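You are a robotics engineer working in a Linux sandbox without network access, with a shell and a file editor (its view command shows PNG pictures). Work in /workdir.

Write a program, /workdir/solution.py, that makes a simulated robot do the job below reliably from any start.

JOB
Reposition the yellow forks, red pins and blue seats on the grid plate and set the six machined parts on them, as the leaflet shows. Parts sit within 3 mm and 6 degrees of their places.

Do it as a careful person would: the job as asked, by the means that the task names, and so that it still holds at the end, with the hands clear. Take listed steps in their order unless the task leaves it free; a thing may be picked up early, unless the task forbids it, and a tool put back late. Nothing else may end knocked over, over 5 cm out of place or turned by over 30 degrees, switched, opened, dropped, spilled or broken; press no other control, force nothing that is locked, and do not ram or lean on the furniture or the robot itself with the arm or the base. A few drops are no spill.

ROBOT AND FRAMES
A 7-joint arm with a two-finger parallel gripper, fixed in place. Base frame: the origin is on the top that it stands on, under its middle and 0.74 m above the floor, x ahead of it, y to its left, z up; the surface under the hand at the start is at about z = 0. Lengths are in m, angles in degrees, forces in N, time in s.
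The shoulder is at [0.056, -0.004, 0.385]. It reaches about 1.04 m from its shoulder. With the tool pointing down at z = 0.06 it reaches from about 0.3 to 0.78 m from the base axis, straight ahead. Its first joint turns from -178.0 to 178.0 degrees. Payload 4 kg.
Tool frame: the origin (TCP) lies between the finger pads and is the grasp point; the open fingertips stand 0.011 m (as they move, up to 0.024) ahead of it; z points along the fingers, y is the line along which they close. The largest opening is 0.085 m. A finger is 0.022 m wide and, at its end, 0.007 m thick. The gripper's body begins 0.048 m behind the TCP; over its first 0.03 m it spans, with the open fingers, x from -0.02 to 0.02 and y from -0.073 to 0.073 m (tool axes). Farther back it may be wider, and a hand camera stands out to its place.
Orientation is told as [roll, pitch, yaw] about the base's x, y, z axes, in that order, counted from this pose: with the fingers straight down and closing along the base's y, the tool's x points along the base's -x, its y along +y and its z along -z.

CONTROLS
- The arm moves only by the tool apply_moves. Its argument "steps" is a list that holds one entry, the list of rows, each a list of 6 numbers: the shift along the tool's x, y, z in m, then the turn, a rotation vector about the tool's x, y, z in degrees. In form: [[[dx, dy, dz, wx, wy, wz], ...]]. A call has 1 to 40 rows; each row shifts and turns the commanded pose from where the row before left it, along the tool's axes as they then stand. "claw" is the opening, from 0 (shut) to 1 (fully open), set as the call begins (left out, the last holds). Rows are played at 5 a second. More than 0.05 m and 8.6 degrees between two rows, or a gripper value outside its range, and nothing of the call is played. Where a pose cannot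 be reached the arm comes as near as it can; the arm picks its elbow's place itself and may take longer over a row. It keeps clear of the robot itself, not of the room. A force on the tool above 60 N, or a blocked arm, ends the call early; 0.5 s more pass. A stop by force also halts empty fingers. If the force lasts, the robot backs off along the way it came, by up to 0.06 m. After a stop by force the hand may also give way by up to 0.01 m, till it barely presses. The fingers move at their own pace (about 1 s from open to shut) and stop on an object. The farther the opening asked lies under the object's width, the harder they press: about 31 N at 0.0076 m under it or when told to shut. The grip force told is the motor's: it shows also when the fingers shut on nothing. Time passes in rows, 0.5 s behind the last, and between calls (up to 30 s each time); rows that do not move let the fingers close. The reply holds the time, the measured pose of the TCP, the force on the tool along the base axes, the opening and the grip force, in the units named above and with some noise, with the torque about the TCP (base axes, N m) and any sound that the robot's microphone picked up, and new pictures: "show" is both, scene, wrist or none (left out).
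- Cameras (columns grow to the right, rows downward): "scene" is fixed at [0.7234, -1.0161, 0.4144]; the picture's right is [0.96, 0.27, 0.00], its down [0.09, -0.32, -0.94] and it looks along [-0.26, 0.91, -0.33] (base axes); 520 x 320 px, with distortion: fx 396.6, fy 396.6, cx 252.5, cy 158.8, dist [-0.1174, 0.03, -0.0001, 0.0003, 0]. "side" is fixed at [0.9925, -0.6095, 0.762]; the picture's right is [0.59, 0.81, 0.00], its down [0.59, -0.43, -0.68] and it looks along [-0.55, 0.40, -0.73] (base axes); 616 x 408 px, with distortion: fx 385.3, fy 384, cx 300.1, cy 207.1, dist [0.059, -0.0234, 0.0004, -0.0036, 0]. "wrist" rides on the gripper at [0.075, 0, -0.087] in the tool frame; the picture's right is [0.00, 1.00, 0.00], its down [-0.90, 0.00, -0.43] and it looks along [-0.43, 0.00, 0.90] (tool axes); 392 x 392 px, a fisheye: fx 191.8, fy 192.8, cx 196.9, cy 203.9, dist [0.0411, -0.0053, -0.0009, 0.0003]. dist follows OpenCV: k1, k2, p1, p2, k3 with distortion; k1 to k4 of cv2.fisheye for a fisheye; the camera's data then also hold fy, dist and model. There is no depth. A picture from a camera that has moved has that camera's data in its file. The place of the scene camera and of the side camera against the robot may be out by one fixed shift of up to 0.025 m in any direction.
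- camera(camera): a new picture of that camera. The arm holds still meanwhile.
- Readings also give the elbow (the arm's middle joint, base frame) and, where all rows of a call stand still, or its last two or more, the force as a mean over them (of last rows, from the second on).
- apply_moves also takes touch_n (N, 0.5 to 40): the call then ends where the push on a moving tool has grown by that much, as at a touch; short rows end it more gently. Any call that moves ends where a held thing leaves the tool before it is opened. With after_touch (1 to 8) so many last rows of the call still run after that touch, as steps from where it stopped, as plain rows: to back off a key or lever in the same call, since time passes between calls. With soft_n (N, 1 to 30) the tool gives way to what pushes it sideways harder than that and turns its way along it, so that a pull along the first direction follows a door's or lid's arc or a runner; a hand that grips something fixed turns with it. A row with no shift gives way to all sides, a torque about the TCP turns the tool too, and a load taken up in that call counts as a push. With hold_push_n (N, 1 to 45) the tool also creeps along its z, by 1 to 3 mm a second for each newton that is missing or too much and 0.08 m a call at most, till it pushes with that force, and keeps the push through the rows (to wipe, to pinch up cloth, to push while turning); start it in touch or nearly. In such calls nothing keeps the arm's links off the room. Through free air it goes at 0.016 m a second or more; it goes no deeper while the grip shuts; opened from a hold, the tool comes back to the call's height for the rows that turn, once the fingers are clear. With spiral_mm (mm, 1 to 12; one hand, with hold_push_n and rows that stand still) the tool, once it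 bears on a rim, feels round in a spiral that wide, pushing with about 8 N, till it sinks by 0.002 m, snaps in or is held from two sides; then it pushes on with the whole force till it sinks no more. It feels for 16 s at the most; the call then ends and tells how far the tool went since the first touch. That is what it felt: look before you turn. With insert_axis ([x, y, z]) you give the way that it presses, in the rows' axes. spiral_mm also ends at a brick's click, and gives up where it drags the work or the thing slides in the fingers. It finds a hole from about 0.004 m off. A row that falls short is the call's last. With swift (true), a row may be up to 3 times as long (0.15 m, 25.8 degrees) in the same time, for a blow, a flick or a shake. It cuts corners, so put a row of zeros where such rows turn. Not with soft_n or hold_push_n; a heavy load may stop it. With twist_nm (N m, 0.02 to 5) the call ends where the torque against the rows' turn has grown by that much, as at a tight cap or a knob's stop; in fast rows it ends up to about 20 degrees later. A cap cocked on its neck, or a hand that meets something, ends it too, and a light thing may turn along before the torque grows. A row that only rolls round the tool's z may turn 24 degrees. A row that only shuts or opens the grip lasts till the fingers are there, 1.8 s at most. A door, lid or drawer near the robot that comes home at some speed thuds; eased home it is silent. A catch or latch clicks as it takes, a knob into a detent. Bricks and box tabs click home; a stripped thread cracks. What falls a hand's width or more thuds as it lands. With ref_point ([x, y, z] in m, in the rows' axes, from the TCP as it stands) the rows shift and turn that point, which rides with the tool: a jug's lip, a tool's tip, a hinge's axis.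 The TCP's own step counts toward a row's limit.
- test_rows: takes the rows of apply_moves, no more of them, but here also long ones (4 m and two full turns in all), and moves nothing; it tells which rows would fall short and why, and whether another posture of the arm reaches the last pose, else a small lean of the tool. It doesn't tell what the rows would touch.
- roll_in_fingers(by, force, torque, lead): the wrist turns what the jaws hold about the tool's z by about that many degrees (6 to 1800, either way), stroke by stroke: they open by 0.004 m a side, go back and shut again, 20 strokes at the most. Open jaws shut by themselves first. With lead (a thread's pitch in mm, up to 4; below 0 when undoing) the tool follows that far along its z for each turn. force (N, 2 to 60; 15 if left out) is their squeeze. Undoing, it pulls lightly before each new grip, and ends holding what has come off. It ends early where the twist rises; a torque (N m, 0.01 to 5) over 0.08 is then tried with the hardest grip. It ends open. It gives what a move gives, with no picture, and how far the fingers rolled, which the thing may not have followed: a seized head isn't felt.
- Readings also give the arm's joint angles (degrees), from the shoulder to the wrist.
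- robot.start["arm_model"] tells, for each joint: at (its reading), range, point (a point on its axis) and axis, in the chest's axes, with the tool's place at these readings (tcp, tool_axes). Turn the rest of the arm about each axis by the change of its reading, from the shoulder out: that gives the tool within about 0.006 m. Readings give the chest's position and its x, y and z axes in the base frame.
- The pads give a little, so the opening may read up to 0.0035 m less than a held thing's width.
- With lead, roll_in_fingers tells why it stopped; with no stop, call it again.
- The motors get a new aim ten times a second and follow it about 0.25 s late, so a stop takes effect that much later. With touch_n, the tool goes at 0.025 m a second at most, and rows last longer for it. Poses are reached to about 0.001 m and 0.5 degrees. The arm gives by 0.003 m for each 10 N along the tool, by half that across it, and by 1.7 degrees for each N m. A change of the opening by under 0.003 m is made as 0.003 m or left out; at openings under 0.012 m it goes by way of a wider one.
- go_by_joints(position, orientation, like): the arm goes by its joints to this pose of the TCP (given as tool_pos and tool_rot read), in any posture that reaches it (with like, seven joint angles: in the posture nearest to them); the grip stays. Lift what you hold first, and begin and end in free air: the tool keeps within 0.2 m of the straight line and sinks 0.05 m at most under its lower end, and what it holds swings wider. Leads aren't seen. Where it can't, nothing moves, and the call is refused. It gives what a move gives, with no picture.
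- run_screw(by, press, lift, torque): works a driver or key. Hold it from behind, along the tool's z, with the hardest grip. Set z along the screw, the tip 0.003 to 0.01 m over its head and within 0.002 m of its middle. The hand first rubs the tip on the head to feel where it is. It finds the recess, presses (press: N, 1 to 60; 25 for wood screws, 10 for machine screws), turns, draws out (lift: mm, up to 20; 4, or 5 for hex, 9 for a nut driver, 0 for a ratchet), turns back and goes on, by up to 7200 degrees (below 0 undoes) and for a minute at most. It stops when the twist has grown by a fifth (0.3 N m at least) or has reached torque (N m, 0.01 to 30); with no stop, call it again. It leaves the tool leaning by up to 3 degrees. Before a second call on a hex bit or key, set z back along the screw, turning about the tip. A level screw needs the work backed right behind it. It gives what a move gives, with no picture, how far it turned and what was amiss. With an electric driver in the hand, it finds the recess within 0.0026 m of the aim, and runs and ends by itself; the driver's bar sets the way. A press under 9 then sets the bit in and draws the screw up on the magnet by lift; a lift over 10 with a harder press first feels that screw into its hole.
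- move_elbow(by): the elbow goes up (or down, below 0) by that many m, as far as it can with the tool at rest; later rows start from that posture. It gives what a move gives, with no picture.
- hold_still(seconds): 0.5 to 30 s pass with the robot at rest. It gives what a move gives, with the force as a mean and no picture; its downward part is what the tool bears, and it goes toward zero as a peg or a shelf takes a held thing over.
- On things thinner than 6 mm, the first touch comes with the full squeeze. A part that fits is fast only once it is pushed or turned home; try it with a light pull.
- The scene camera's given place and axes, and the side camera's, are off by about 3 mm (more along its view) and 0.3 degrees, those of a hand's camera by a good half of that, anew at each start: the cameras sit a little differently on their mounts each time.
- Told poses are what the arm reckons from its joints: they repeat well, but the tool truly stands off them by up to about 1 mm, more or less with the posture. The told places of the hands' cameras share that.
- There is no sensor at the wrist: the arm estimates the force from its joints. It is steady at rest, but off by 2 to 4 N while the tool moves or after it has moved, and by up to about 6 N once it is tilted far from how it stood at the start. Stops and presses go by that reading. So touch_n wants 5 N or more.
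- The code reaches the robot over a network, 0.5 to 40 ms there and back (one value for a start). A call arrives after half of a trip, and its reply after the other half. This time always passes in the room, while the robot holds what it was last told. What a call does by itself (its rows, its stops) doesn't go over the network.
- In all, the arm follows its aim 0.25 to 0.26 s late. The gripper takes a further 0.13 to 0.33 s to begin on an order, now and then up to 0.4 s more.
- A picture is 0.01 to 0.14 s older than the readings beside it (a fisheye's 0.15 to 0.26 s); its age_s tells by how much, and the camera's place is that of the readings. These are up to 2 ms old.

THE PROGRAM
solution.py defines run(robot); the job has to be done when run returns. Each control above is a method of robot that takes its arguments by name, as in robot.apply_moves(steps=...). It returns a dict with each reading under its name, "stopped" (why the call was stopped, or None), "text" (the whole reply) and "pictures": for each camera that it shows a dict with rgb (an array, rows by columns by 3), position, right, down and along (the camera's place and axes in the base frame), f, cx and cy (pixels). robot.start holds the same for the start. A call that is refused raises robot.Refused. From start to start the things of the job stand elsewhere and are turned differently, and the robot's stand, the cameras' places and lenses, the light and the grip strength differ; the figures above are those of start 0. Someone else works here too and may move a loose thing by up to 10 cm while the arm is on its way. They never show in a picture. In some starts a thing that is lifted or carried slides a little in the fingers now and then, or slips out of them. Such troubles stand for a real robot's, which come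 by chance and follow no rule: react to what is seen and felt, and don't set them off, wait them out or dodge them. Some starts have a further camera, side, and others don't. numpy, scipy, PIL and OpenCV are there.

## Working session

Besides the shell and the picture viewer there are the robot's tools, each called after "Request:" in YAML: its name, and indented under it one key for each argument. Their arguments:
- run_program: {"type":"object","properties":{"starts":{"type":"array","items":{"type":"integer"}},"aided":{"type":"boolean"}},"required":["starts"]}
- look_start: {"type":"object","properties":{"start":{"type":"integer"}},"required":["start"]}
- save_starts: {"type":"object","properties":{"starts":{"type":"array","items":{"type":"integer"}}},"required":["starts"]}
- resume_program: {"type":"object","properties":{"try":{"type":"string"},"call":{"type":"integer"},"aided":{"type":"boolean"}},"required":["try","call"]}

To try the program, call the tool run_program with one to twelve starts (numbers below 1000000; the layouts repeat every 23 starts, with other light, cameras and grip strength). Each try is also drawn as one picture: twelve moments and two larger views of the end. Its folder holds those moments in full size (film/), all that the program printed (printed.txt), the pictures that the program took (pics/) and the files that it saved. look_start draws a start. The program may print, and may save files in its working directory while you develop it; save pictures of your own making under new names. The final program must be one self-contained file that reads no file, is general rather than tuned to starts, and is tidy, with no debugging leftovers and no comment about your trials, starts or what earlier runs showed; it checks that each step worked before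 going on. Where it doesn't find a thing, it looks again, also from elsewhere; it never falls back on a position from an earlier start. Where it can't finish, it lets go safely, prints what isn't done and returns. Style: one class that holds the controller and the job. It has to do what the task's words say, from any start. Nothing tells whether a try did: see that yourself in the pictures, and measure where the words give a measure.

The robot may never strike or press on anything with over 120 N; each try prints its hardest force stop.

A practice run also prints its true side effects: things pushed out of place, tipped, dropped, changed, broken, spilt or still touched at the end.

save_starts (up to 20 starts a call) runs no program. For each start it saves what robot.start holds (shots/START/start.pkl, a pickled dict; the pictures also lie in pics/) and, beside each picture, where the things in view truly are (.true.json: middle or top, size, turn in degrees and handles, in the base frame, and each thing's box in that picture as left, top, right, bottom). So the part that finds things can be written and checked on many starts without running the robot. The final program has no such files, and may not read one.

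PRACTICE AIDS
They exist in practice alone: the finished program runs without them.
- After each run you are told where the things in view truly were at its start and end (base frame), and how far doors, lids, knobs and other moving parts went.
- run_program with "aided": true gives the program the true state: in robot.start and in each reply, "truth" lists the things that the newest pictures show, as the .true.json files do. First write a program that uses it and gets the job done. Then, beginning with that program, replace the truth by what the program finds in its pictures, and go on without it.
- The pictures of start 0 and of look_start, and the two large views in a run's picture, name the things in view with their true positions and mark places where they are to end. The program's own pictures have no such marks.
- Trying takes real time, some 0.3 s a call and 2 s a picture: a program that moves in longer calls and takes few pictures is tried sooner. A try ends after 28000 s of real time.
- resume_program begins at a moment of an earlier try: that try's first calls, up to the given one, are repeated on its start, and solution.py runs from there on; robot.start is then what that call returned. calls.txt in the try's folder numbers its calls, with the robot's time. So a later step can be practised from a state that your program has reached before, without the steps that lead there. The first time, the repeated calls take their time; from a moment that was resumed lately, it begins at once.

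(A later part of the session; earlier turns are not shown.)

```bash
cd /workdir; cat src/a_head.py src/b_shapes.py src/c_cam.py
```

```text
"""Sets up the fixture plate as its leaflet shows.

Every thing is found by fitting its shape to the hand camera's pictures.  A
grip is chosen that suits both where the thing lies and where it belongs; if
there is none, the thing is first set down somewhere handier.  The thing in the
hand and the plate's holes are measured in one picture just before it goes in,
and every step is checked by eye before the next.  Poses are 4 x 4 matrices in
the base frame, lengths are in metres.
"""
import functools
import itertools
from types import SimpleNamespace as Record

import cv2
import numpy as np
from scipy.optimize import least_squares
from scipy.spatial.transform import Rotation

MM = 0.001
X, Y, Z = np.eye(3)
DOWN = np.diag([-1.0, 1.0, -1.0])


# ---------------------------------------------------------------- geometry

def unit(v):
    v = np.asarray(v, float)
    return v / (np.linalg.norm(v, axis=-1, keepdims=True) + 1e-12)


def turn(axis, degrees):
    """Rotation matrix (or a stack of them) about an axis."""
    a = np.radians(degrees)[..., None, None]
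    K = np.cross(np.eye(3), unit(axis))
    return np.eye(3) + np.sin(a) * K + (1 - np.cos(a)) * (K @ K)


def pose(R=np.eye(3), p=(0, 0, 0)):
    R, p = np.asarray(R, float), np.asarray(p, float)
    T = np.zeros(np.broadcast_shapes(R.shape[:-2], p.shape[:-1]) + (4, 4))
    T[..., :3, :3], T[..., :3, 3], T[..., 3, 3] = R, p, 1
    return T


def inverse(T):
    R = np.swapaxes(T[..., :3, :3], -1, -2)
    return pose(R, -(R @ T[..., :3, 3:])[..., 0])


def carry(T, points):
    """The points (n x 3) moved by a pose, or by each of a stack of poses."""
    points = np.asarray(points, float)
    if T.ndim == 2:
        return points @ T[:3, :3].T + T[:3, 3]
    if points.ndim == 1:
        return T[..., :3, :3] @ points + T[..., :3, 3]
    return points @ np.swapaxes(T[..., :3, :3], -1, -2) + T[..., None, :3, 3]


def shifted(T, by):
    return pose(T[..., :3, :3], T[..., :3, 3] + by)


def small_pose(x):
    """The pose given by a shift and a rotation vector."""
    return pose(Rotation.from_rotvec(x[3:6]).as_matrix(), x[:3])


def rotation_vector(R):
    return Rotation.from_matrix(R).as_rotvec()


def angle_between(a, b):
    return np.degrees(np.arccos(np.clip(np.sum(unit(a) * unit(b), -1), -1, 1)))


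def twist(A, B):
    """The angle by which two poses differ."""
    return np.degrees(np.arccos(np.clip((np.sum(A[..., :3, :3] * B[..., :3, :3], (-1, -2)) - 1) / 2, -1, 1)))


def heading(v):
    return np.degrees(np.arctan2(v[..., 1], v[..., 0]))


def wrap(degrees):
    return (degrees + 180) % 360 - 180


# ---------------------------------------------------------------- the things
# A thing is a few prisms, in mm, standing upright on the origin, x along it.

def rectangle(x0, x1, y0, y1):
    return np.array([[x0, y0], [x1, y0], [x1, y1], [x0, y1]], float)


def arc(x, y, radius, start, end, count):
    a = np.radians(np.linspace(start, end, count))
    return np.stack([x + radius * np.cos(a), y + radius * np.sin(a)], 1)


def disc(radius, x=0, y=0, sides=36):
    return arc(x, y, radius, 0, 360, sides + 1)[:-1]


def prism(outline, axis, low, high, colour):
    frame = {"x": [Y, Z, X], "y": [X, Z, Y], "z": [X, Y, Z]}[axis]
    return Record(outline=outline * MM, frame=np.array(frame), low=low * MM, high=high * MM, colour=colour)


def prism_distance(part, points):
    """Signed distance from the points to a prism."""
    step, size = 0.25 * MM, 800
    mask = np.zeros((size, size), np.uint8)
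    cv2.fillPoly(mask, [np.round((part.outline / step + size / 2) * 16).astype(np.int32)], 1, shift=4)
    flat = (cv2.distanceTransform(1 - mask, cv2.DIST_L2, 5) - cv2.distanceTransform(mask, cv2.DIST_L2, 5)) * step
    local = points @ part.frame.T
    across = sample(flat, local[..., :2] / step + size / 2, 0.1)
    along = np.maximum(part.low - local[..., 2], local[..., 2] - part.high)
    return np.maximum(across, along)


def prism_edges(part, spacing=2.5 * MM):
    """Points on a prism's edges: place, direction and the two faces' normals."""
    a, b = part.outline, np.roll(part.outline, -1, 0)
    tangents = np.c_[unit(b - a), np.zeros(len(a))]
    normals = np.cross(tangents, Z)
    rows = []
    for k in range(len(a)):
        count = max(1, round(np.linalg.norm(b[k] - a[k]) / spacing))
        for s, (w, cap) in itertools.product((np.arange(count) + 0.5) / count, ((part.low, -Z), (part.high, Z))):
            rows.append([np.r_[a[k] + s * (b[k] - a[k]), w], tangents[k], normals[k], cap])
        count = max(1, round((part.high - part.low) / spacing))
        for s in (np.arange(count) + 0.5) / count:
            rows.append([np.r_[a[k], part.low + s * (part.high - part.low)], Z, normals[k - 1], normals[k]])
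    return np.array(rows) @ part.frame


def make_shape(parts, bores=()):
    """Everything that is needed to see, grip and avoid a thing.

    bores are the mouths of its holes: middle (mm), outward normal, radius (mm).
    """
    edges, colours = [], []
    for part in parts:
        e = prism_edges(part)
        outside = e[:, 0] + unit(e[:, 2] + e[:, 3]) * 0.4 * MM
        free = np.ones(len(e), bool)
        for other in parts:
            if other is not part:
                free &= prism_distance(other, outside) > 0.45 * MM
        edges.append(e[free])
        colours += [part.colour] * free.sum()
    for middle, normal, radius in bores:
        ring = turn(normal, np.arange(0, 360, 20)) @ unit(np.cross(normal, [1, 1, 1]))
        edges.append(np.stack([(middle + ring * radius) * MM, np.cross(normal, ring), -ring, ring * 0 + normal], 1))
        colours += ["bore"] * len(ring)
    edges = np.concatenate(edges)
    low = np.round(edges[:, 0].min(0), 3) - 3 * MM
    high = edges[:, 0].max(0) + 3.5 * MM
    cells = np.stack(np.meshgrid(*[np.arange(a, b, MM) for a, b in zip(low, high)], indexing="ij"), -1)
    each = np.stack([prism_distance(part, cells) for part in parts])
    field = each.min(0)
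    skin = (field < 0) & (field > -1.2 * MM)
    main = parts[0].colour
    core = each[[part.colour == main for part in parts]].min(0)
    inner = cells[(core < -1.5 * MM) & (core > -3 * MM)]
    return Record(edges=edges, colours=np.array(colours), colour=main, low=low, field=field,
                  middle=(edges[:, 0].min(0) + edges[:, 0].max(0)) / 2,
                  sharp=np.sum(edges[:, 2] * edges[:, 3], 1) < 0.7,
                  skin=spread(np.r_[edges[:, 0], cells[skin]], 260), inner=spread(inner, 48),
                  bare=cells[skin & (core > 2 * MM)][::12], solid=cells[skin])


def spread(points, count):
    """Some of the points, as far apart from each other as can be."""
    chosen, gaps = [], np.linalg.norm(points - points.mean(0), axis=1)
    for k in range(count):
        chosen.append(points[np.argmax(gaps)])
        new = np.linalg.norm(points - chosen[-1], axis=1)
        gaps = np.minimum(gaps, new) if k else new
    return np.array(chosen)


def depth_in(shape, points):
    """How deep the points (in the thing's frame) lie inside it; below 0 outside."""
    index = np.clip(np.round((points - shape.low) / MM).astype(int), 0, np.array(shape.field.shape) - 1)
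    return -shape.field[index[..., 0], index[..., 1], index[..., 2]]


def make_shapes():
    upright = np.r_[[[-34, 23], [34, 23]], arc(27.5, 68.5, 6.5, 0, 90, 5), [[12.5, 75], [9, 71.5]],
                    arc(0, 60, 9, 0, -180, 9), [[-9, 71.5], [-12.5, 75]], arc(-27.5, 68.5, 6.5, 90, 180, 5)]
    boss = np.r_[[[-19, 10], [19, 10]], arc(9.5, 34.5, 9.5, 0, 90, 5), arc(-9.5, 34.5, 9.5, 90, 180, 5)]
    shapes = {
        "fork": make_shape([prism(rectangle(-40, 40, -11.8, 24), "z", 13, 22.8, "yellow"),
                            prism(upright, "y", 10.3, 24, "yellow"),
                            prism(disc(4.7, -30, sides=16), "z", 0.5, 13, "metal"),
                            prism(disc(4.7, 30, sides=16), "z", 0.5, 13, "metal")],
                           [((x, 0, 22.8), Z, 3.75) for x in (-30, 30)]),
        "pin": make_shape([prism(disc(11.85), "z", 13, 28.2, "red"), prism(disc(4.9, sides=16), "z", 0.3, 13, "metal"),
                           prism(disc(3.8, sides=16), "z", 28.2, 43, "metal"),
                           prism(disc(2, sides=8), "z", 43, 46.5, "metal")]),
        "seat": make_shape([prism(disc(18.9), "z", 12.7, 35.4, "blue"), prism(disc(5.1, sides=16), "z", 0.3, 12.7, "metal")],
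                           [((0, 0, 35.4), Z, 15.6)]),
        "shaft": make_shape([prism(disc(13.86, sides=6), "x", -35, 35, "yellow"),
                             prism(disc(7.75, sides=24), "x", -60, -35, "yellow"),
                             prism(disc(7.75, sides=24), "x", 35, 60, "yellow")]),
        "pillow block": make_shape([prism(rectangle(-42, 42, -16, 16), "z", 0, 10, "metal"),
                                    prism(boss, "y", -16, 16, "metal")],
                                   [((x, 0, z), n, 4.3) for x in (-30, 30) for z, n in ((0, -Z), (10, Z))]
                                   + [((0, 16 * s, 25), s * Y, 8.5) for s in (-1, 1)]),
        "tie bar": make_shape([prism(rectangle(-53.7, 53.7, -10.9, 10.9), "z", 0, 15, "black")],
                              [((x, 0, z), n, 4.5) for x in (-42.5, 42.5) for z, n in ((0, -Z), (15, Z))]),
    }
    for name, colour in (("brass bush", "yellow"), ("steel bush", "metal"), ("nylon bush", "metal")):
        shapes[name] = make_shape([prism(disc(17), "z", 29.6, 38.6, colour), prism(disc(14), "z", 0, 29.6, colour)],
                                  [((0, 0, 38.6), Z, 6.9), ((0, 0, 0), -Z, 6.9)])
    for kind, shape in shapes.items():
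        shape.ways, shape.grips = resting(kind, shape), make_grips(kind, shape)
    return shapes


# ---------------------------------------------------------------- pictures

def make_view(picture, mount=np.eye(4), tool=None, opening=0.0):
    """A picture with its camera's pose (mount corrects the told one) and the hand that it rides on."""
    u, _, vt = np.linalg.svd(np.stack([picture[k] for k in ("right", "down", "along")], 1))
    told = pose(u @ vt, picture["position"])
    return Record(rgb=np.asarray(picture["rgb"])[..., :3], told=told, T=told @ mount, tool=tool, opening=opening,
                  f=np.array([picture["f"], picture.get("fy", picture["f"])]),
                  c=np.array([picture["cx"], picture["cy"]]),
                  dist=np.array(picture.get("dist", np.zeros(5)), float),
                  fisheye=picture.get("model") == "fisheye")


def project(view, points):
    x = (np.asarray(points) - view.T[:3, 3]) @ view.T[:3, :3]
    k = view.dist
    if view.fisheye:
        r = np.hypot(x[..., 0], x[..., 1]) + 1e-12
        a = np.arctan2(r, x[..., 2])
        s = np.minimum(a * a, 3.0)
        gain = a * (1 + s * (k[0] + s * (k[1] + s * (k[2] + s * k[3])))) / r
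    else:
        depth = np.maximum(x[..., 2], 1e-3)
        s = np.minimum((x[..., 0] ** 2 + x[..., 1] ** 2) / depth ** 2, 1.5)
        gain = (1 + s * (k[0] + s * k[1])) / depth
    return x[..., :2] * gain[..., None] * view.f + view.c


def rays(view, pixels):
    """Unit directions, in the base frame, in which the pixels look."""
    d = (np.asarray(pixels, float) - view.c) / view.f
    seen = np.linalg.norm(d, axis=-1) + 1e-12
    k, a = view.dist, seen
    for _ in range(6):
        s = a * a
        a = seen / (1 + s * (k[0] + s * (k[1] + (s * (k[2] + s * k[3]) if view.fisheye else 0))))
    a = a if view.fisheye else np.arctan(a)
    local = np.concatenate([d * (np.sin(a) / seen)[..., None], np.cos(a)[..., None]], -1)
    return local @ view.T[:3, :3].T


def on_level(view, pixels, z):
    """Where the pixels' rays meet the level z (far off if they never do)."""
    d = rays(view, pixels)
    return view.T[:3, 3] + d * ((z - view.T[2, 3]) / np.minimum(d[..., 2], -1e-3))[..., None]


def sample(image, pixels, border=0.0):
    """The image's values at the pixels (any shape x 2), interpolated."""
    flat = np.clip(np.asarray(pixels, np.float32).reshape(-1, 2), -9, 4000)
    count = len(flat)
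    flat = np.concatenate([flat, np.zeros((1024 - count % 1024, 2), np.float32)]).reshape(-1, 1024, 2)
    values = cv2.remap(image, flat, None, cv2.INTER_LINEAR, borderValue=(border,) * 4)
    return values.reshape(-1, *image.shape[2:])[:count].reshape(np.shape(pixels)[:-1] + image.shape[2:])


def level_grid(xs, ys, z):
    gx, gy = np.meshgrid(xs, ys)
    return np.stack([gx, gy, np.full_like(gx, z)], -1)
```

```bash
cd /workdir; cat src/d_plate.py src/e_fit.py
```

```text
# ---------------------------------------------------------------- the plate

PITCH, PLATE_TOP = 60 * MM, 20 * MM
PLATE_HALF = np.array([220, 125]) * MM
HOLE_NAMES = [column + row for column in "ABCDEFG" for row in "1234"]
HOLES = np.array([[(i - 3) * PITCH, (j - 1.5) * PITCH, 0] for i in range(7) for j in range(4)])
RED_CORNER = np.array([-213, -118, 0]) * MM


def dark_spots(view):
    """Places at the plate's height that look like its holes."""
    step = 2 * MM
    eye = view.T[:3, 3]
    grid = level_grid(np.arange(0.05, 1.1, step), np.arange(-0.85, 0.85, step), PLATE_TOP)
    flat = sample(view.rgb.astype(np.float32), project(view, grid))
    grey = np.log(flat.mean(2) + 8)
    ring = cv2.getStructuringElement(cv2.MORPH_ELLIPSE, (15, 15))
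    depth = cv2.GaussianBlur(cv2.morphologyEx(grey, cv2.MORPH_BLACKHAT, ring), (0, 0), 2.5)
    peak = (depth == cv2.dilate(depth, ring)) & (depth > 0.2)
    peak &= unit(eye - grid)[..., 2] > 0.25
    order = np.argsort(-depth[peak])[:200]
    return grid[peak][order, :2]


def find_plate(view):
    """The plate's pose (x from column A to G, y from row 1 to 4), or None."""
    spots = dark_spots(view) @ [1, 1j]
    apart = spots[None] - spots[:, None]
    best, cells = 0, None
    for i, j in zip(*np.nonzero(np.triu(abs(abs(apart) - PITCH) < 5 * MM))):
        origin, step = spots[i], apart[i, j]
        for reach in (1.5, 3.5, 6.5):
            at = (spots - origin) / step
            near = (abs(at - np.round(at)) < 0.1) & (abs(at) < reach)
            if near.sum() < 4:
                break
            design = np.stack([np.ones(near.sum()), np.round(at[near])], 1)
            origin, step = np.linalg.lstsq(design, spots[near], rcond=None)[0]
        if near.sum() > best and abs(abs(step) - PITCH) < 5 * MM:
            best, cells, lattice = near.sum(), np.round(at[near]), (origin, step)
    if best < 14:
        return None
    windows = []
    for way in (1, 1j):
        c = cells / way
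        for a, b in itertools.product(range(-6, 1), range(-3, 1)):
            inside = (c.real > a - 0.5) & (c.real < a + 6.5) & (c.imag > b - 0.5) & (c.imag < b + 3.5)
            windows.append((inside.sum(), lattice[0] + lattice[1] * way * complex(a + 3, b + 1.5), lattice[1] * way))
    windows.sort(key=lambda w: -w[0])
    if windows[0][0] < max(14, windows[1][0] + 2):
        return None
    _, middle, along = windows[0]
    plates = [pose(turn(Z, np.angle(along, deg=True) + flip), [middle.real, middle.imag, PLATE_TOP])
              for flip in (0, 180)]
    patch = RED_CORNER + level_grid(*[np.linspace(-4 * MM, 4 * MM, 5)] * 2, 0).reshape(-1, 3)
    colours = [sample(view.rgb.astype(np.float32), project(view, carry(T, patch))) for T in plates]
    red = [np.mean(c[:, 0] > 1.35 * np.maximum(c[:, 1], c[:, 2]) + 5) for c in colours]
    if abs(red[0] - red[1]) < 0.25:
        return None
    return plates[int(np.argmax(red))]


def measure_holes(view, plate, reach=6 * MM):
    """Numbers and pixels of the empty holes that the view shows clearly."""
    step, half = 0.5 * MM, 23
    slack = round(reach / step)
    radius = np.hypot(*np.mgrid[-half:half + 1, -half:half + 1]) * step
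    template = (soft(radius, 5.7 * MM, MM) + soft(radius, 9 * MM, MM)).astype(np.float32)
    side = np.arange(-half - slack, half + slack + 1) * step
    patch = level_grid(side, side, 0) @ plate[:3, :3].T
    grey = view.rgb.mean(2, dtype=np.float32)
    holes = carry(plate, HOLES)
    steep = unit(view.T[:3, 3] - holes)[:, 2] > 0.3
    numbers, pixels = [], []
    for k in np.nonzero(steep & in_sight(view, holes))[0]:
        fit = cv2.matchTemplate(sample(grey, project(view, holes[k] + patch)), template, cv2.TM_CCOEFF_NORMED)
        _, top, _, (x, y) = cv2.minMaxLoc(fit)
        if top > 0.85 and 0 < min(x, y) and max(x, y) < 2 * slack:
            lines = (fit[y, x - 1:x + 2], fit[y - 1:y + 2, x])
            fine = [0.5 * (a - c) / min(a + c - 2 * b, -1e-9) for a, b, c in lines]
            numbers.append(k)
            pixels.append(project(view, carry(plate, HOLES[k] + np.r_[np.add([x, y], fine) - slack, 0] * step)))
    return np.array(numbers, int), np.reshape(pixels, (-1, 2))


def calibrate(views, plate):
    """The plate's pose and the hand camera's true mount, from the holes in several views."""
    seen = [(view, *measure_holes(view, plate, 10 * MM)) for view in views]
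    seen = [s for s in seen if len(s[1]) >= 6]
    doubt = np.r_[[20, 20, 0.3, 20], [1.5] * 3, [3] * 3, np.tile([0.5] * 3 + [0.7] * 3, len(seen))] * MM

    def place(x):
        return plate @ small_pose(np.r_[x[:3], 0, 0, x[3]])

    def misfit(x):
        errors = [x / doubt * 0.15]
        for k, (view, numbers, pixels) in enumerate(seen):
            moved = Record(**{**vars(view), "T": view.told @ small_pose(x[4:10]) @ small_pose(x[10 + 6 * k:])})
            errors.append((project(moved, carry(place(x), HOLES[numbers])) - pixels).ravel())
        return np.concatenate(errors)

    x = least_squares(misfit, np.zeros(len(doubt)), x_scale=doubt, loss="soft_l1", f_scale=0.4).x
    return place(x), small_pose(x[4:10])


def plate_as_seen(view, plate):
    """The plate's pose according to this view, which shares the arm's small errors."""
    numbers, pixels = measure_holes(view, plate, 4 * MM)
    if len(numbers) < 3:
        return plate
    pivot = pose(p=HOLES[numbers].mean(0))
    doubt = np.array([1.5, 1.5, 1.2, 1.5, 1.5, 2]) * MM

    def place(x):
        return plate @ pivot @ small_pose(x) @ inverse(pivot)

    def misfit(x):
        return np.r_[x / doubt * 0.2, (project(view, carry(place(x), HOLES[numbers])) - pixels).ravel()]

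    return place(least_squares(misfit, np.zeros(6), x_scale=doubt, loss="soft_l1", f_scale=0.3).x)


# ---------------------------------------------------------------- seeing things

def soft(value, edge, width):
    """0 well below the edge, 1 well above it."""
    return np.clip((value - edge) / width + 0.5, 0, 1)


def local_mean(values, weights, sigma):
    """At each pixel, the weighted mean of the values round it."""
    small = cv2.resize(np.dstack([values * weights, weights]).astype(np.float32), None, fx=0.25, fy=0.25,
                       interpolation=cv2.INTER_AREA)
    both = cv2.resize(cv2.GaussianBlur(small, (0, 0), sigma / 4) + 1e-3 * cv2.GaussianBlur(small, (0, 0), sigma),
                      values.shape[::-1])
    return both[..., 0] / (both[..., 1] + 1e-9)


def classify(view, white):
    """Adds to the view, for each colour, how much each pixel has of it."""
    view.image = view.rgb.astype(np.float32) / white.astype(np.float32)
    r, g, b = np.log(cv2.GaussianBlur(view.image, (0, 0), 0.6) + 4).transpose(2, 0, 1)
    red = soft(r - g, 0.45, 0.3) * soft(b - g, -0.35, 0.2)
    blue = soft(b - (r + g) / 2, 0.3, 0.25)
    yellow = soft((r + g) / 2 - b, 0.42, 0.25) * soft(r - g, -0.1, 0.1) * soft(g - b, 0.3, 0.2)
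    dull = 1 - np.maximum(np.maximum(red, blue), yellow)
    green = g - (r + b) / 2
    bench = soft(green / np.clip(local_mean(green, (green > 0.06) * dull, 12), 0.08, 0.16), 0.55, 0.45) * dull
    view.maps = {"red": red, "blue": blue, "yellow": yellow, "bench": bench, "metal": dull - bench, "black": dull - bench}
    height, width = r.shape
    usable = in_sight(view, on_level(view, np.mgrid[1:width:3, 1:height:3].T, PLATE_TOP))
    view.usable = cv2.resize(cv2.erode(usable.astype(np.float32), np.ones((3, 3), np.uint8)), (width, height))


def hidden(shape, T, points, eye, beyond=False):
    """Whether the thing itself lies between the points and the eye (or anywhere on that line)."""
    steps = np.r_[np.arange(1.5, 20, 1.5), np.arange(20, 100, 3)] * MM
    steps = np.r_[steps, 0, -steps] if beyond else steps
    local = carry(inverse(T), points)
    way = unit(carry(inverse(T), eye) - local)
    return depth_in(shape, local[:, None] + way[:, None] * steps[:, None]).max(1) > (0 if beyond else 0.8 * MM)


def visible_edges(shape, T, view, others=()):
    """The edge points that the view should show, and which of them are outline."""
    eye = view.T[:3, 3]
    points = carry(T, shape.edges[:, 0])
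    way = carry(inverse(T), eye) - shape.edges[:, 0]
    front = np.einsum("nkj,nj->nk", shape.edges[:, 2:], unit(way))
    bore = shape.colours == "bore"
    outline = ((front[:, 0] > 0) != (front[:, 1] > 0)) & ~bore
    keep = np.nonzero(np.where(bore, front[:, 1] > 0.3, outline | ((front.min(1) > 0.15) & shape.sharp)))[0]
    keep = keep[in_sight(view, points[keep])]
    for other, place in [(shape, T), *others]:
        keep = keep[~hidden(other, place, points[keep], eye)]
    points, e = points[keep], shape.edges[keep] @ T[:3, :3].T
    out = unit(np.cross(e[:, 1], points - eye))
    out *= np.sign(np.sum(out * np.where(bore[keep, None], e[:, 2], e[:, 2] + e[:, 3]), 1))[:, None]
    pixel = np.linalg.norm(points - eye, axis=1, keepdims=True) / view.f[0]
    outline = outline[keep] & ~hidden(shape, T, points + out * np.maximum(2 * pixel, 1.5 * MM), eye, beyond=True)
    return keep, out, outline


def match_edges(shape, T, view, reach, others=()):
    """For each visible edge point, how far off (in pixels) the picture has that edge."""
    keep, out, outline = visible_edges(shape, T, view, others)
    points = carry(T, shape.edges[keep, 0])
    pixels = project(view, points)
    along = project(view, points + shape.edges[keep, 1] @ T[:3, :3].T * MM) - pixels
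    normals = unit(along[:, ::-1] * [1, -1])
    normals *= np.sign(np.sum(normals * (project(view, points + out * MM) - pixels), 1))[:, None]
    offsets = np.arange(-reach - 2, reach + 2.1, 0.5)
    line = pixels[:, None] + normals[:, None] * offsets[:, None]
    aside = unit(along)[:, None] * 0.7
    profile = (sample(view.image, line + aside) + sample(view.image, line - aside)) / 2
    change = profile[:, 4:-2] - profile[:, 2:-4]
    strength = np.linalg.norm(change, axis=2) / (profile.mean(2).mean(1, keepdims=True) + 40)
    gate = np.ones_like(strength)
    colours = shape.colours[keep]
    for colour in set(colours):
        rows = colours == colour
        if colour == "bore":
            gate[rows] = soft(-change[rows].sum(2), 0, 10) * 0.75 + 0.25
        else:
            rows &= outline
            has = sample(view.maps[colour], line[rows])
            least = 0.02 if colour in ("red", "blue", "yellow") else 0.4
            gate[rows] = np.maximum(has[:, :-6] - has[:, 6:], least)
    offsets = offsets[3:-3]
    peak = (strength[:, 1:-1] >= strength[:, :-2]) & (strength[:, 1:-1] > strength[:, 2:])
    merit = peak * (np.minimum(strength, 0.5) * gate)[:, 1:-1]
    best = np.argmax(merit * np.exp(-0.5 * (offsets[1:-1] / (0.7 * reach)) ** 2), 1)
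    rows = np.arange(len(keep))
    a, b, c = (strength[rows, best + k] for k in range(3))
    off = offsets[best + 1] + 0.25 * (a - c) / np.minimum(a + c - 2 * b, -1e-6)
    main = outline | (colours == "bore")
    weight = soft(merit[rows, best], 0.07, 0.1) * np.where(main, 1, 0.3)
    return Record(points=points, pixels=pixels, normals=normals, off=np.clip(off, -reach, reach), weight=weight, main=main)


def fit_pose(shape, T, views, loose, axes=np.eye(3), reach=6, around=None, others=()):
    """Moves the thing till its edges lie on the pictures'.

    loose tells how far it may well be from the pose around: three shifts (mm)
    and three turns (degrees) along the given axes.  Gives the pose and the
    share of its outline that was found.
    """
    around = T if around is None else around
    stiff = np.diag(1 / np.r_[np.array(loose[:3]) * MM, np.radians(loose[3:])]) @ np.kron(np.eye(2), axes.T)
    for span in [s for s in (9, 6, 6, 4, 4, 2.5, 2.5) if s <= reach] + [1.5, 1.5]:
        middle = carry(T, shape.middle)
        rows, offs, weights, mains = [], [], [], []
        for view in views:
            m = match_edges(shape, T, view, span, others)
            slope = np.stack([np.sum((project(view, m.points + a * 1e-4) - m.pixels) * m.normals, 1) * 1e4
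                              for a in (X, Y, Z)], 1)
            rows.append(np.c_[slope, np.cross(m.points - middle, slope)])
            offs.append(m.off), weights.append(m.weight), mains.append(m.main)
        A, off, weight, main = (np.concatenate(v) for v in (rows, offs, weights, mains))
        if main.sum() < 8:
            return T, 0.0
        gone = np.r_[middle - carry(around, shape.middle), rotation_vector(T[:3, :3] @ around[:3, :3].T)]
        step = np.zeros(6)
        for scale in (1.0, 0.5, 0.3):
            w = weight / (1 + ((off - A @ step) / (scale * span)) ** 2)
            step = np.linalg.solve(A.T @ (A * w[:, None]) + stiff.T @ stiff, A.T @ (w * off) - stiff.T @ stiff @ gone)
        T = pose(p=middle) @ small_pose(step) @ pose(p=-middle) @ T
    found = weight * np.exp(-0.5 * ((off - A @ step) / 0.6) ** 2)
    return T, float(found[main].mean())


def in_sight(view, points):
    """Whether the points fall within the picture, and neither hand nor stand hides them."""
    pixels = project(view, points)
    height, width = view.rgb.shape[:2]
    inside = np.all((pixels > 4) & (pixels < [width - 5, height - 5]), -1)
    if view.fisheye:
        inside &= np.linalg.norm(pixels - view.c, axis=-1) < 1.04 * view.f[0]
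    eye = view.T[:3, 3]
    for low, high in STAND_BOXES:
        inside &= ~behind_box(eye, points, low, high)
    if view.tool is not None:
        to_tool = inverse(view.tool)
        eye, points = carry(to_tool, eye), carry(to_tool, points)
        for low, high, _ in hand_boxes(view.opening + 2 * MM)[:9]:
            inside &= ~behind_box(eye, points, low - [MM, 0, 0], high + [MM, 0, MM])
    return inside
```

```bash
cd /workdir; cat src/f_find.py src/g_arm.py
```

```text
# ---------------------------------------------------------------- finding things

COUNTS = {"fork": 2, "shaft": 1, "seat": 3, "pin": 4, "brass bush": 1, "tie bar": 1, "nylon bush": 1,
          "pillow block": 1, "steel bush": 1}
ROUND = ("pin", "seat", "brass bush", "steel bush", "nylon bush")
LYING = {"fork": [(0, 0), (8, 0), (-8, 0), (-56, 0), (-66, 0), (-90, 0), (56, 0), (66, 0), (113, 0), (0, 90), (0, -90)],
         "pin": [(0, 0), (90, 0)], "seat": [(0, 0), (90, 0), (180, 0)], "shaft": [(0, 0)],
         "pillow block": [(0, 0), (90, 0), (0, 90), (0, 125)], "tie bar": [(0, 0), (90, 0)],
         **{bush: [(0, 0), (84, 0), (180, 0)] for bush in ROUND[2:]}}
STABLE = {"fork": [(-90, 0), (113, 0)], "pin": [(90, 0)], "seat": [(90, 0)], "shaft": [(0, 0)], "tie bar": [(0, 0)],
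          "pillow block": [(0, 0), (90, 0)], **dict.fromkeys(ROUND[2:], [(0, 0), (84, 0)])}
PEGGED, SHANK = ("fork", "pin", "seat"), 13 * MM
LEAFLET_WIDTH, LEAFLET_HEIGHT, LEAFLET_SLOPE = 0.42, 0.27, 2.0
BENCH = np.array([[-0.68, -0.41], [0.68, 0.40]])


def white_balance(views, plate):
    """The colour cast of the camera, from the grey plate."""
    points = carry(plate, HOLES[:23] + [PITCH / 2, 0, 0])
    colours = np.concatenate([sample(v.rgb.astype(np.float32), project(v, points))[in_sight(v, points)] for v in views])
    return np.exp(np.median(np.log(colours + 4) - np.log(colours + 4).mean(1, keepdims=True), 0))


def find_leaflet(views, plate):
    """The pose of the middle of the leaflet's foot: the line where the bench stops showing."""
    along = np.arange(-0.4, 0.4, 4 * MM)
    behind = np.arange(0.135, 0.32, MM)
    best, foot = -1, None
    for angle in np.arange(-9, 9.1, 0.75):
        frame = plate @ pose(turn(Z, angle), -PLATE_TOP * Z)
        grid = carry(frame, level_grid(along, behind, 0))
        bench = np.max([sample(v.maps["bench"] * v.usable, project(v, grid)) for v in views], 0)
        step = (bench[:-8] + bench[2:-6] - bench[6:-2] - bench[8:]) / 2
        fit = cv2.blur(step, (round(LEAFLET_WIDTH / (4 * MM)), 1), borderType=cv2.BORDER_CONSTANT)
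        _, top, _, (i, j) = cv2.minMaxLoc(fit)
        if top > best:
            best, foot = top, frame @ pose(p=[along[i], behind[j + 4], 0])
    return foot if best > 0.3 else None


def wall_heights(points, plate, leaflet):
    """How high the leaflet and the bench's back stand over the points."""
    local = carry(inverse(leaflet), points)
    lean = np.minimum(local[..., 1] * LEAFLET_SLOPE + 6 * MM, LEAFLET_HEIGHT)
    under = (abs(local[..., 0]) < LEAFLET_WIDTH / 2 + 8 * MM) & (local[..., 1] > -MM)
    return np.where(carry(inverse(plate), points)[..., 1] > BENCH[1, 1], 1.0, lean * under).astype(np.float32)


def weigh(view, plate, leaflet):
    """Adds to the view, for each colour, what each pixel says for a thing being there and how much it counts."""
    pixels = np.mgrid[:view.rgb.shape[1], :view.rgb.shape[0]].T
    ground = on_level(view, pixels, 0)
    low, top = (carry(inverse(plate), p)[..., :2] for p in (ground, on_level(view, pixels, PLATE_TOP)))
    over = [np.all(abs(p) < PLATE_HALF + 4 * MM, -1) for p in (low, top)]
    face = np.all(abs(top) < PLATE_HALF - 24 * MM, -1)
    hole = np.linalg.norm((top + HOLES[0, :2] + PITCH / 2) % PITCH - PITCH / 2, axis=-1) < 11 * MM
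    bench = np.all((low > BENCH[0]) & (low < BENCH[1]), -1) & (wall_heights(ground, plate, leaflet) == 0)
    bench &= ~over[0] & ~over[1] & (stand_distance(ground) > 0.01)
    grey = view.image.mean(2)
    bare = face & ~hole & (view.usable * view.maps["metal"] > 0.5)
    filled = np.clip(np.where(bare, grey, local_mean(grey, bare, 10)), 0, 255).astype(np.uint8)
    usual = np.where(face, cv2.medianBlur(filled, 51), local_mean(grey, view.maps["bench"], 25))
    level = view.level = np.log((grey + 6) / (usual + 6))
    odd = np.where(face, soft(abs(level), 0.15, 0.15), 1) * view.maps["metal"]
    counts = view.usable * (bench + 0.6 * (face & ~hole))
    corner = np.linalg.norm(top - RED_CORNER[:2], axis=-1) < 22 * MM
    says = {"red": (view.maps["red"], view.usable * ~corner), "blue": (view.maps["blue"], view.usable),
            "yellow": (view.maps["yellow"], view.usable),
            "black": (odd * (1 - soft(level, -0.35, 0.3)), counts), "metal": (odd * soft(level, -0.6, 0.3), counts)}
    view.evidence = {colour: np.dstack([share * weight, weight]).astype(np.float32) for colour, (share, weight) in says.items()}


def colour_share(views, colour, points):
    """How much the views agree that the points have the colour."""
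    total = np.zeros(points.shape[:-1] + (2,), np.float32) + [0.04, 0.2]
    for view in views:
        near = 0.1 / np.sum((points - view.T[:3, 3]) ** 2, -1, keepdims=True)
        total += sample(view.evidence[colour], project(view, points)) * np.minimum(near, 3)
    return total[..., 0] / total[..., 1]


def colour_spots(views, colour, middle, reach):
    """Places within reach of a point where something of the colour seems to be."""
    xs, ys = (np.arange(m - reach, m + reach, 5 * MM) for m in middle[:2])
    share = np.max([colour_share(views, colour, level_grid(xs, ys, z)) for z in (0.012, 0.025, 0.038, 0.055)], 0)
    share = cv2.GaussianBlur(share, (0, 0), 1.2)
    peak = (share == cv2.dilate(share, np.ones((9, 9), np.uint8))) & (share > 0.3)
    return level_grid(xs, ys, 0)[peak][np.argsort(-share[peak])[:14]]


def resting(kind, shape):
    """Every way in which the thing may lie at the origin, with points in it and round it."""
    ways = []
    for roll, pitch in LYING[kind]:
        R = turn(Y, pitch) @ turn(X, roll)
        at = shape.skin @ R.T
        T = pose(R, -np.r_[(R @ shape.middle)[:2], at[:, 2].min()])
        at, inner = carry(T, shape.skin), carry(T, shape.inner)
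        if shape.colour == "metal":
            inner = np.array([[*p[:2], at[np.hypot(*(at - p)[:, :2].T) < 6 * MM, 2].max() - MM] for p in inner])
        ring = np.c_[arc(0, 0, 1, 0, 360, 25)[:-1], np.zeros(24)]
        outer = at[np.argmax(at @ ring.T, 0)] + ring * 6 * MM
        yaws = [0] if kind in ROUND and roll % 180 == 0 else np.arange(0, 360 if kind in ("fork", *ROUND) else 180, 15)
        spins = pose(turn(Z, np.array(yaws)))
        usual = roll == pitch == 0 or kind == "fork" and pitch == 0 or kind in ("pin", "seat") and roll == 90
        ways.append(Record(T=spins @ T, inner=carry(spins, inner), outer=carry(spins, outer),
                           upright=roll == pitch == 0, odd=0 if usual else 0.12))
    return ways


def guesses(kind, shape, views, spot, plate):
    """The likeliest poses of the thing near a spot, going by colour alone."""
    cell, size = 3 * MM, np.ptp(shape.skin, axis=0).max()
    slack = int(max(size * 0.3, 12 * MM) / cell)
    half = slack + int((size * 0.7 + 8 * MM) / cell)
    side = np.arange(-half, half + 1) * cell
    volume = np.stack([colour_share(views, shape.colour, level_grid(side, side, z * cell) + spot)
                       for z in range(int((size + PLATE_TOP) / cell) + 3)])
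    strides = np.array([1, len(side), len(side) ** 2])
    shifts = level_grid(*[np.arange(-slack, slack + 1)] * 2, 0).reshape(-1, 3)
    local = abs(carry(inverse(plate), spot + shifts * cell)[:, :2]) - PLATE_HALF
    on_plate = local.max(1) < 0
    found = []
    for way in shape.ways:
        for level in (0, PLATE_TOP, PLATE_TOP - SHANK)[:2 + (way.upright and kind in PEGGED)]:
            places = shifts[on_plate if level else local.max(1) > -0.02 * (kind == "fork")]
            if len(places):
                starts = (places + [half, half, 0]).astype(int) @ strides
                inner, outer = (volume.ravel()[starts[:, None, None] + np.round((p + level * Z) / cell).astype(int) @ strides]
                                .mean(2) for p in (way.inner, way.outer))
                score = inner - 0.6 * outer - way.odd
                i, j = np.unravel_index(np.argmax(score), score.shape)
                found.append((score[i, j], shifted(way.T[j], spot + places[i] * cell + level * Z)))
    return sorted(found, key=lambda f: -f[0])


def best_views(views, point, count=3):
    """The views that show a point best."""
    seeing = [v for v in views if sample(v.usable, project(v, point[None]))[0] > 0.5]
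    return sorted(seeing, key=lambda v: np.linalg.norm(v.T[:3, 3] - point) ** 2 / (v.T[2, 3] - point[2]))[:count]


def overlap(shape, T, other):
    """Whether a thing at the pose T would be inside another."""
    return depth_in(other.shape, carry(inverse(other.T) @ T, shape.skin)).max() > 3 * MM or \
        np.linalg.norm(carry(T, shape.middle) - carry(other.T, other.shape.middle)) < 15 * MM


def turned_round(shape, T):
    """The pose of a lying pin or seat with its ends the other way round."""
    middle = carry(T, shape.inner.mean(0) * Z)
    return pose(p=middle) @ pose(turn(Z, 180)) @ pose(p=-middle) @ T


def seen_on(shape, T, points, views, value):
    """The mean, over the views, of value(view) at those of the thing's points that show."""
    points = carry(T, points)
    values = np.concatenate([sample(value(v).astype(np.float32), project(v, points))
                             [in_sight(v, points) & ~hidden(shape, T, points, v.T[:3, 3])] for v in views])
    return values.sum() / (len(values) + 5)


def looks_right(kind, shape, T, views):
    """What the details say for a pose: bare steel ends, and a bush being white or mirroring."""
    if kind not in ("nylon bush", "steel bush"):
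        return 0.5 * seen_on(shape, T, shape.bare, views, lambda v: v.maps["metal"] - v.maps[shape.colour])
    wall, ends = (np.concatenate([np.c_[disc(r), np.full(36, z)] for z in heights]) * MM
                  for r, heights in ((14, (10, 18)), (11, (0, 38.6))))
    white = (seen_on(shape, T, wall, views, lambda v: soft(v.maps["metal"] + v.level, 0.2, 0.8) - 0.5)
             + seen_on(shape, T, ends, views, lambda v: soft(v.level, 0.35, 0.3) - 0.5))
    return white * (0.4 if kind == "nylon bush" else -0.4)


def settled(kind, shape, T):
    """The pose near T in which the thing rests squarely on the bench, on the plate or in a hole, or None."""
    lies = STABLE[kind] + [(0, 0)] if kind == "fork" else LYING[kind]
    ups = np.concatenate([symmetries(kind, 1)[:, :3, :3] @ (turn(Y, pitch) @ turn(X, roll))[2] for roll, pitch in lies])
    up = T[:3, :3] @ ups[np.argmax(ups @ T[2, :3])]
    middle = pose(p=carry(T, shape.middle))
    T = middle @ pose(turn(np.cross(up, Z), angle_between(up, Z))) @ inverse(middle) @ T
    levels = [0, PLATE_TOP]
    if kind in PEGGED and T[2, 2] > 0.9:
        levels = [PLATE_TOP - SHANK] + levels * (kind != "fork")
    gaps = np.array(levels) - carry(T, shape.edges[:, 0])[:, 2].min()
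    gap = gaps[np.argmin(abs(gaps))]
    return shifted(T, gap * Z) if angle_between(up, Z) < 5 and abs(gap) < 3.5 * MM else None


def fitted(kind, shape, T, views, reach=4, others=()):
    """The thing as it lies near the pose T, with the merit of its edges and details."""
    tilt = 8 if kind == "fork" else 2
    T, quality = fit_pose(shape, T, views, (5, 5, 1, tilt, tilt, 10), reach=reach, others=others)
    square = settled(kind, shape, T)
    if square is not None:
        square, fit = fit_pose(shape, square, views, (3, 3, 0.02, 0.02, 0.02, 3), reach=2, others=others)
        if fit > quality - 0.15:
            T, quality = square, max(fit, quality)
    return Record(kind=kind, shape=shape, T=T, quality=quality, merit=quality + looks_right(kind, shape, T, views))


def candidates(kind, shape, views, spot, plate):
    """What the thing's pose may be near a spot."""
    views = best_views(views, spot + 0.025 * Z, 4)
    options = guesses(kind, shape, views, spot, plate) if views else []
    found = []
    for score, T in options[:4 if kind == "fork" else 2]:
        if score > max(0.25, options[0][0] - 0.15):
            either_way = kind in ("pin", "seat") and abs(T[2, 2]) < 0.5
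            for start in [T, turned_round(shape, T)][:1 + either_way]:
                found.append(fitted(kind, shape, start, views[:3]))
                found[-1].merit += score
    return found


def recognise(shapes, wanted, known, views, plate, leaflet, middle, reach):
    """Finds the wanted things (a list of kinds) within reach of a point, apart from the known ones."""
    found = []
    for kinds in (("pin", "seat", "fork"), ("shaft",), ("brass bush",), ("tie bar", "pillow block"), ROUND[3:]):
        options = []
        for kind in set(kinds) & set(wanted):
            for spot in colour_spots(views, shapes[kind].colour, middle, reach):
                taken = any(np.hypot(*(carry(t.T, t.shape.inner) - spot)[:, :2].T).min() < 12 * MM for t in known + found)
                if not taken and wall_heights(spot, plate, leaflet) < 0.02:
                    options += candidates(kind, shapes[kind], views, spot, plate)
        for option in sorted(options, key=lambda o: -o.merit):
            if option.quality > 0.3 and option.merit > 0.8 and sum(t.kind == option.kind for t in found) < wanted.count(option.kind) \
                    and not any(overlap(option.shape, option.T, t) for t in known + found):
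                found.append(option)
    return found


# ---------------------------------------------------------------- arm and hand

SHOULDER = np.array([0.06, 0.0, 0.3848])
UPPER_ARM, FOREARM, WRIST_TO_TCP = 0.4208, 0.3144, 0.3095
HALF_TURN = np.diag([-1.0, -1.0, 1.0])
MAX_OPENING = 85 * MM


def forward(q):
    """Tool pose, elbow and wrist for joint angles whose third is zero."""
    swing = turn(Z, q[..., 0])
    forearm = swing @ turn(Y, q[..., 1] + q[..., 3])
    elbow = SHOULDER + UPPER_ARM * (swing @ turn(Y, q[..., 1]))[..., 2]
    wrist = elbow + FOREARM * forearm[..., 2]
    R = forearm @ turn(Z, -q[..., 4]) @ turn(Y, q[..., 5]) @ turn(Z, -q[..., 6]) @ HALF_TURN
    return pose(R, wrist + WRIST_TO_TCP * R[..., 2]), elbow, wrist


def postures(T):
    """The two elbow-up postures (n x 2 x 7) for tool poses, and how strained each is."""
    T = T.reshape(-1, 4, 4)
    w = T[:, :3, 3] - WRIST_TO_TCP * T[:, :3, 2] - SHOULDER
    cosine = (np.sum(w * w, 1) - UPPER_ARM ** 2 - FOREARM ** 2) / (2 * UPPER_ARM * FOREARM)
    bend = np.arccos(np.clip(cosine, -1, 1))
    out = np.hypot(w[:, 0], w[:, 1])
    lean = np.arctan2(out, w[:, 2]) - np.arctan2(FOREARM * np.sin(bend), UPPER_ARM + FOREARM * np.cos(bend))
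    M = turn(Y, -np.degrees(lean + bend)) @ turn(Z, -heading(w)) @ T[:, :3, :3] @ HALF_TURN
    q = np.degrees(np.stack([np.arctan2(w[:, 1], w[:, 0]), lean, 0 * bend, bend, -np.arctan2(M[:, 1, 2], M[:, 0, 2]),
                             np.arccos(np.clip(M[:, 2, 2], -1, 1)), -np.arctan2(M[:, 2, 1], -M[:, 2, 0])], 1))
    q = np.stack([q, wrap(q * [1, 1, 1, 1, 1, -1, 1] + [0, 0, 0, 0, 180, 0, 180])], 1)
    a = abs(q)
    spare = np.min([150 - a[..., 0], 120 - a[..., 1], a[..., 3] - 12, 142 - a[..., 3],
                    167 - a[..., 4], 113 - a[..., 5], 167 - a[..., 6]], 0)
    strain = np.clip(1 - spare / 15, 0, 1) + 0.8 * np.clip(1 - a[..., 5] / 22, 0, 1)
    return q, np.where((spare > 0) & (out > 0.12)[:, None], strain, np.inf)


def tip_reach(width):
    """How far the fingertips stand ahead of the TCP at an opening."""
    return 11 * MM + 0.95 * (np.sqrt(0.0571 ** 2 - (width / 2 - 0.0049) ** 2) - 0.043)


def hand_boxes(width):
    """The hand as boxes in the tool frame: two corners and a spacing for points on it."""
    w, tip = width / 2 / MM, tip_reach(width) / MM
    finger = [((-11, w, tip - 6), (11, w + 7.5, tip), 6), ((-11, w, tip - 38), (11, w + 13.5, tip - 6), 8),
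              ((-19, w + 2, -50), (19, w + 32, tip - 36), 10), ((-19, 0, -100), (19, max(w + 31, 68), -48), 12)]
    mirrored = [((a[0], -b[1], a[2]), (b[0], -a[1], b[2]), s) for a, b, s in finger]
    body = [((-34, -34, -165), (34, 34, -100), 14), ((-56, -17, -127), (38, 17, -86), 14),
            ((63, -16, -122), (97, 16, -85), 12), ((36, -46, -172), (81, 46, -136), 16)]
    return [(np.array(a) * MM, np.array(b) * MM, s * MM) for a, b, s in finger + mirrored + body]


@functools.lru_cache(64)
def hand_points(width, boxes=range(12)):
    """Points all over the hand's surface."""
    points = []
    for low, high, spacing in (hand_boxes(width)[k] for k in boxes):
        axes = [np.linspace(a, b, int(np.ceil((b - a) / spacing)) + 1) for a, b in zip(low, high)]
        cells = np.stack(np.meshgrid(*axes), -1).reshape(-1, 3)
        points.append(cells[np.any(np.isclose(cells, low) | np.isclose(cells, high), 1)])
    return np.concatenate(points)


def behind_box(eye, points, low, high):
    """Whether the line from the eye to each point passes through a box."""
    way = points - eye
    way = np.where(abs(way) < 1e-9, 1e-9, way)
    a, b = (low - eye) / way, (high - eye) / way
    enter, leave = np.minimum(a, b).max(-1), np.maximum(a, b).min(-1)
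    return (enter < leave) & (enter < 1) & (leave > 0)


# ---------------------------------------------------------------- the room

PLATFORM = np.array([[-0.09, -0.135, 0.068], [0.125, 0.235, 0.1]])
COLUMNS = [((0, 0), 0.115, 0.07), ((-0.05, 0.185), 0.035, 2.0), (SHOULDER[:2], 0.06, 0.45)]
STAND_BOXES = [PLATFORM] + [np.array([[x - r, y - r, 0.07], [x + r, y + r, top]]) for (x, y), r, top in COLUMNS[1:]]
CELL, MAP_CORNER, MAP_SIZE = 2 * MM, np.array([-0.5, -1.0]), (1000, 900)
MARGINS, FLOOR_GAP = np.array([2, 5, 10, 24]) * MM, 1.2 * MM


def stand_distance(points):
    """How far the points are from the robot's own stand."""
    gap = np.linalg.norm(np.maximum(np.maximum(PLATFORM[0] - points, points - PLATFORM[1]), 0), axis=-1)
    for middle, radius, top in COLUMNS:
        aside = np.hypot(points[..., 0] - middle[0], points[..., 1] - middle[1]) - radius
        gap = np.minimum(gap, np.maximum(aside, points[..., 2] - top))
    return gap


def map_cells(points):
    cells = ((points[..., :2] - MAP_CORNER) / CELL + 0.5).astype(np.int32)
    return np.clip(cells[..., 1], 0, MAP_SIZE[0] - 1), np.clip(cells[..., 0], 0, MAP_SIZE[1] - 1)


def map_grid(z=0.0):
    return level_grid(*[MAP_CORNER[k] + CELL * np.arange(MAP_SIZE[1 - k]) for k in (0, 1)], z)


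def widened(heights, by):
    if by > 6 * CELL:
        coarse = cv2.dilate(heights, np.ones((4, 4), np.uint8), anchor=(0, 0))[::4, ::4]
        return np.kron(widened(coarse, by / 4) if by <= 24 * CELL else widened(widened(coarse, by / 8), by / 8),
                       np.ones((4, 4), np.float32))
    return cv2.dilate(heights, cv2.getStructuringElement(cv2.MORPH_ELLIPSE, (2 * round(by / CELL) + 1,) * 2))


def make_room(floor, walls, solids):
    """Height maps of all that is in the way, with growing margins round it."""
    tops = walls.copy()
    for points in solids:
        np.maximum.at(tops, map_cells(points), points[:, 2].astype(np.float32))
    tops[tops <= 0] = -1
    layers = [np.maximum(widened(floor, min(m, 4 * MM)) + FLOOR_GAP, widened(tops, m) + m) for m in MARGINS[:3]]
    both = np.maximum(tops, floor)
    return Record(floor=floor, tops=both, layers=np.stack(layers, -1).astype(np.float32),
                  transit=widened(both, MARGINS[3]) + MARGINS[3], arm=widened(both, 0.056) + 0.05)


def crowding(room, points):
    """How tightly sets of points (n x m x 3) pass what is in the way: 0 if freely, inf if not at all."""
    under = (room.layers[map_cells(points)] > points[..., 2:]).any(1)
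    cost = np.where(under[:, 0], np.inf, under[:, 1] * 1.5 + under[:, 2] * 0.5)
    near = np.isfinite(cost) & (points[..., 0].min(1) < PLATFORM[1, 0] + 0.03)
    gap = stand_distance(points[near]).min(1, initial=1)
    cost[near] += np.where(gap < 5 * MM, np.inf, 2 * np.clip(1 - gap / 0.025, 0, 1))
    return cost


def arm_clear(room, q):
    """Whether the arm's links, in each posture, keep off the room and the stand."""
    T, elbow, wrist = forward(q)
    flange = carry(T, [0, 0, -0.19])
    points = np.concatenate([np.linspace(a, b, 5, axis=-2) for a, b in ((elbow, wrist), (wrist, flange))], -2)
    return ((room.arm[map_cells(points)] < points[..., 2]) & (stand_distance(points) > 0.06)).all(-1)


def way_clear(room, qa, qb, points):
    """Whether the hand's points and the arm pass freely as the joints go from qa to qb."""
    q = np.linspace(qa, qb, 2 + int(abs(qb - qa).max() / 2.5))
    at = carry(forward(q)[0], points)
    return bool(np.all(room.transit[map_cells(at)] < at[..., 2]) and stand_distance(at).min() > 0.02
                and arm_clear(room, q).all())
```

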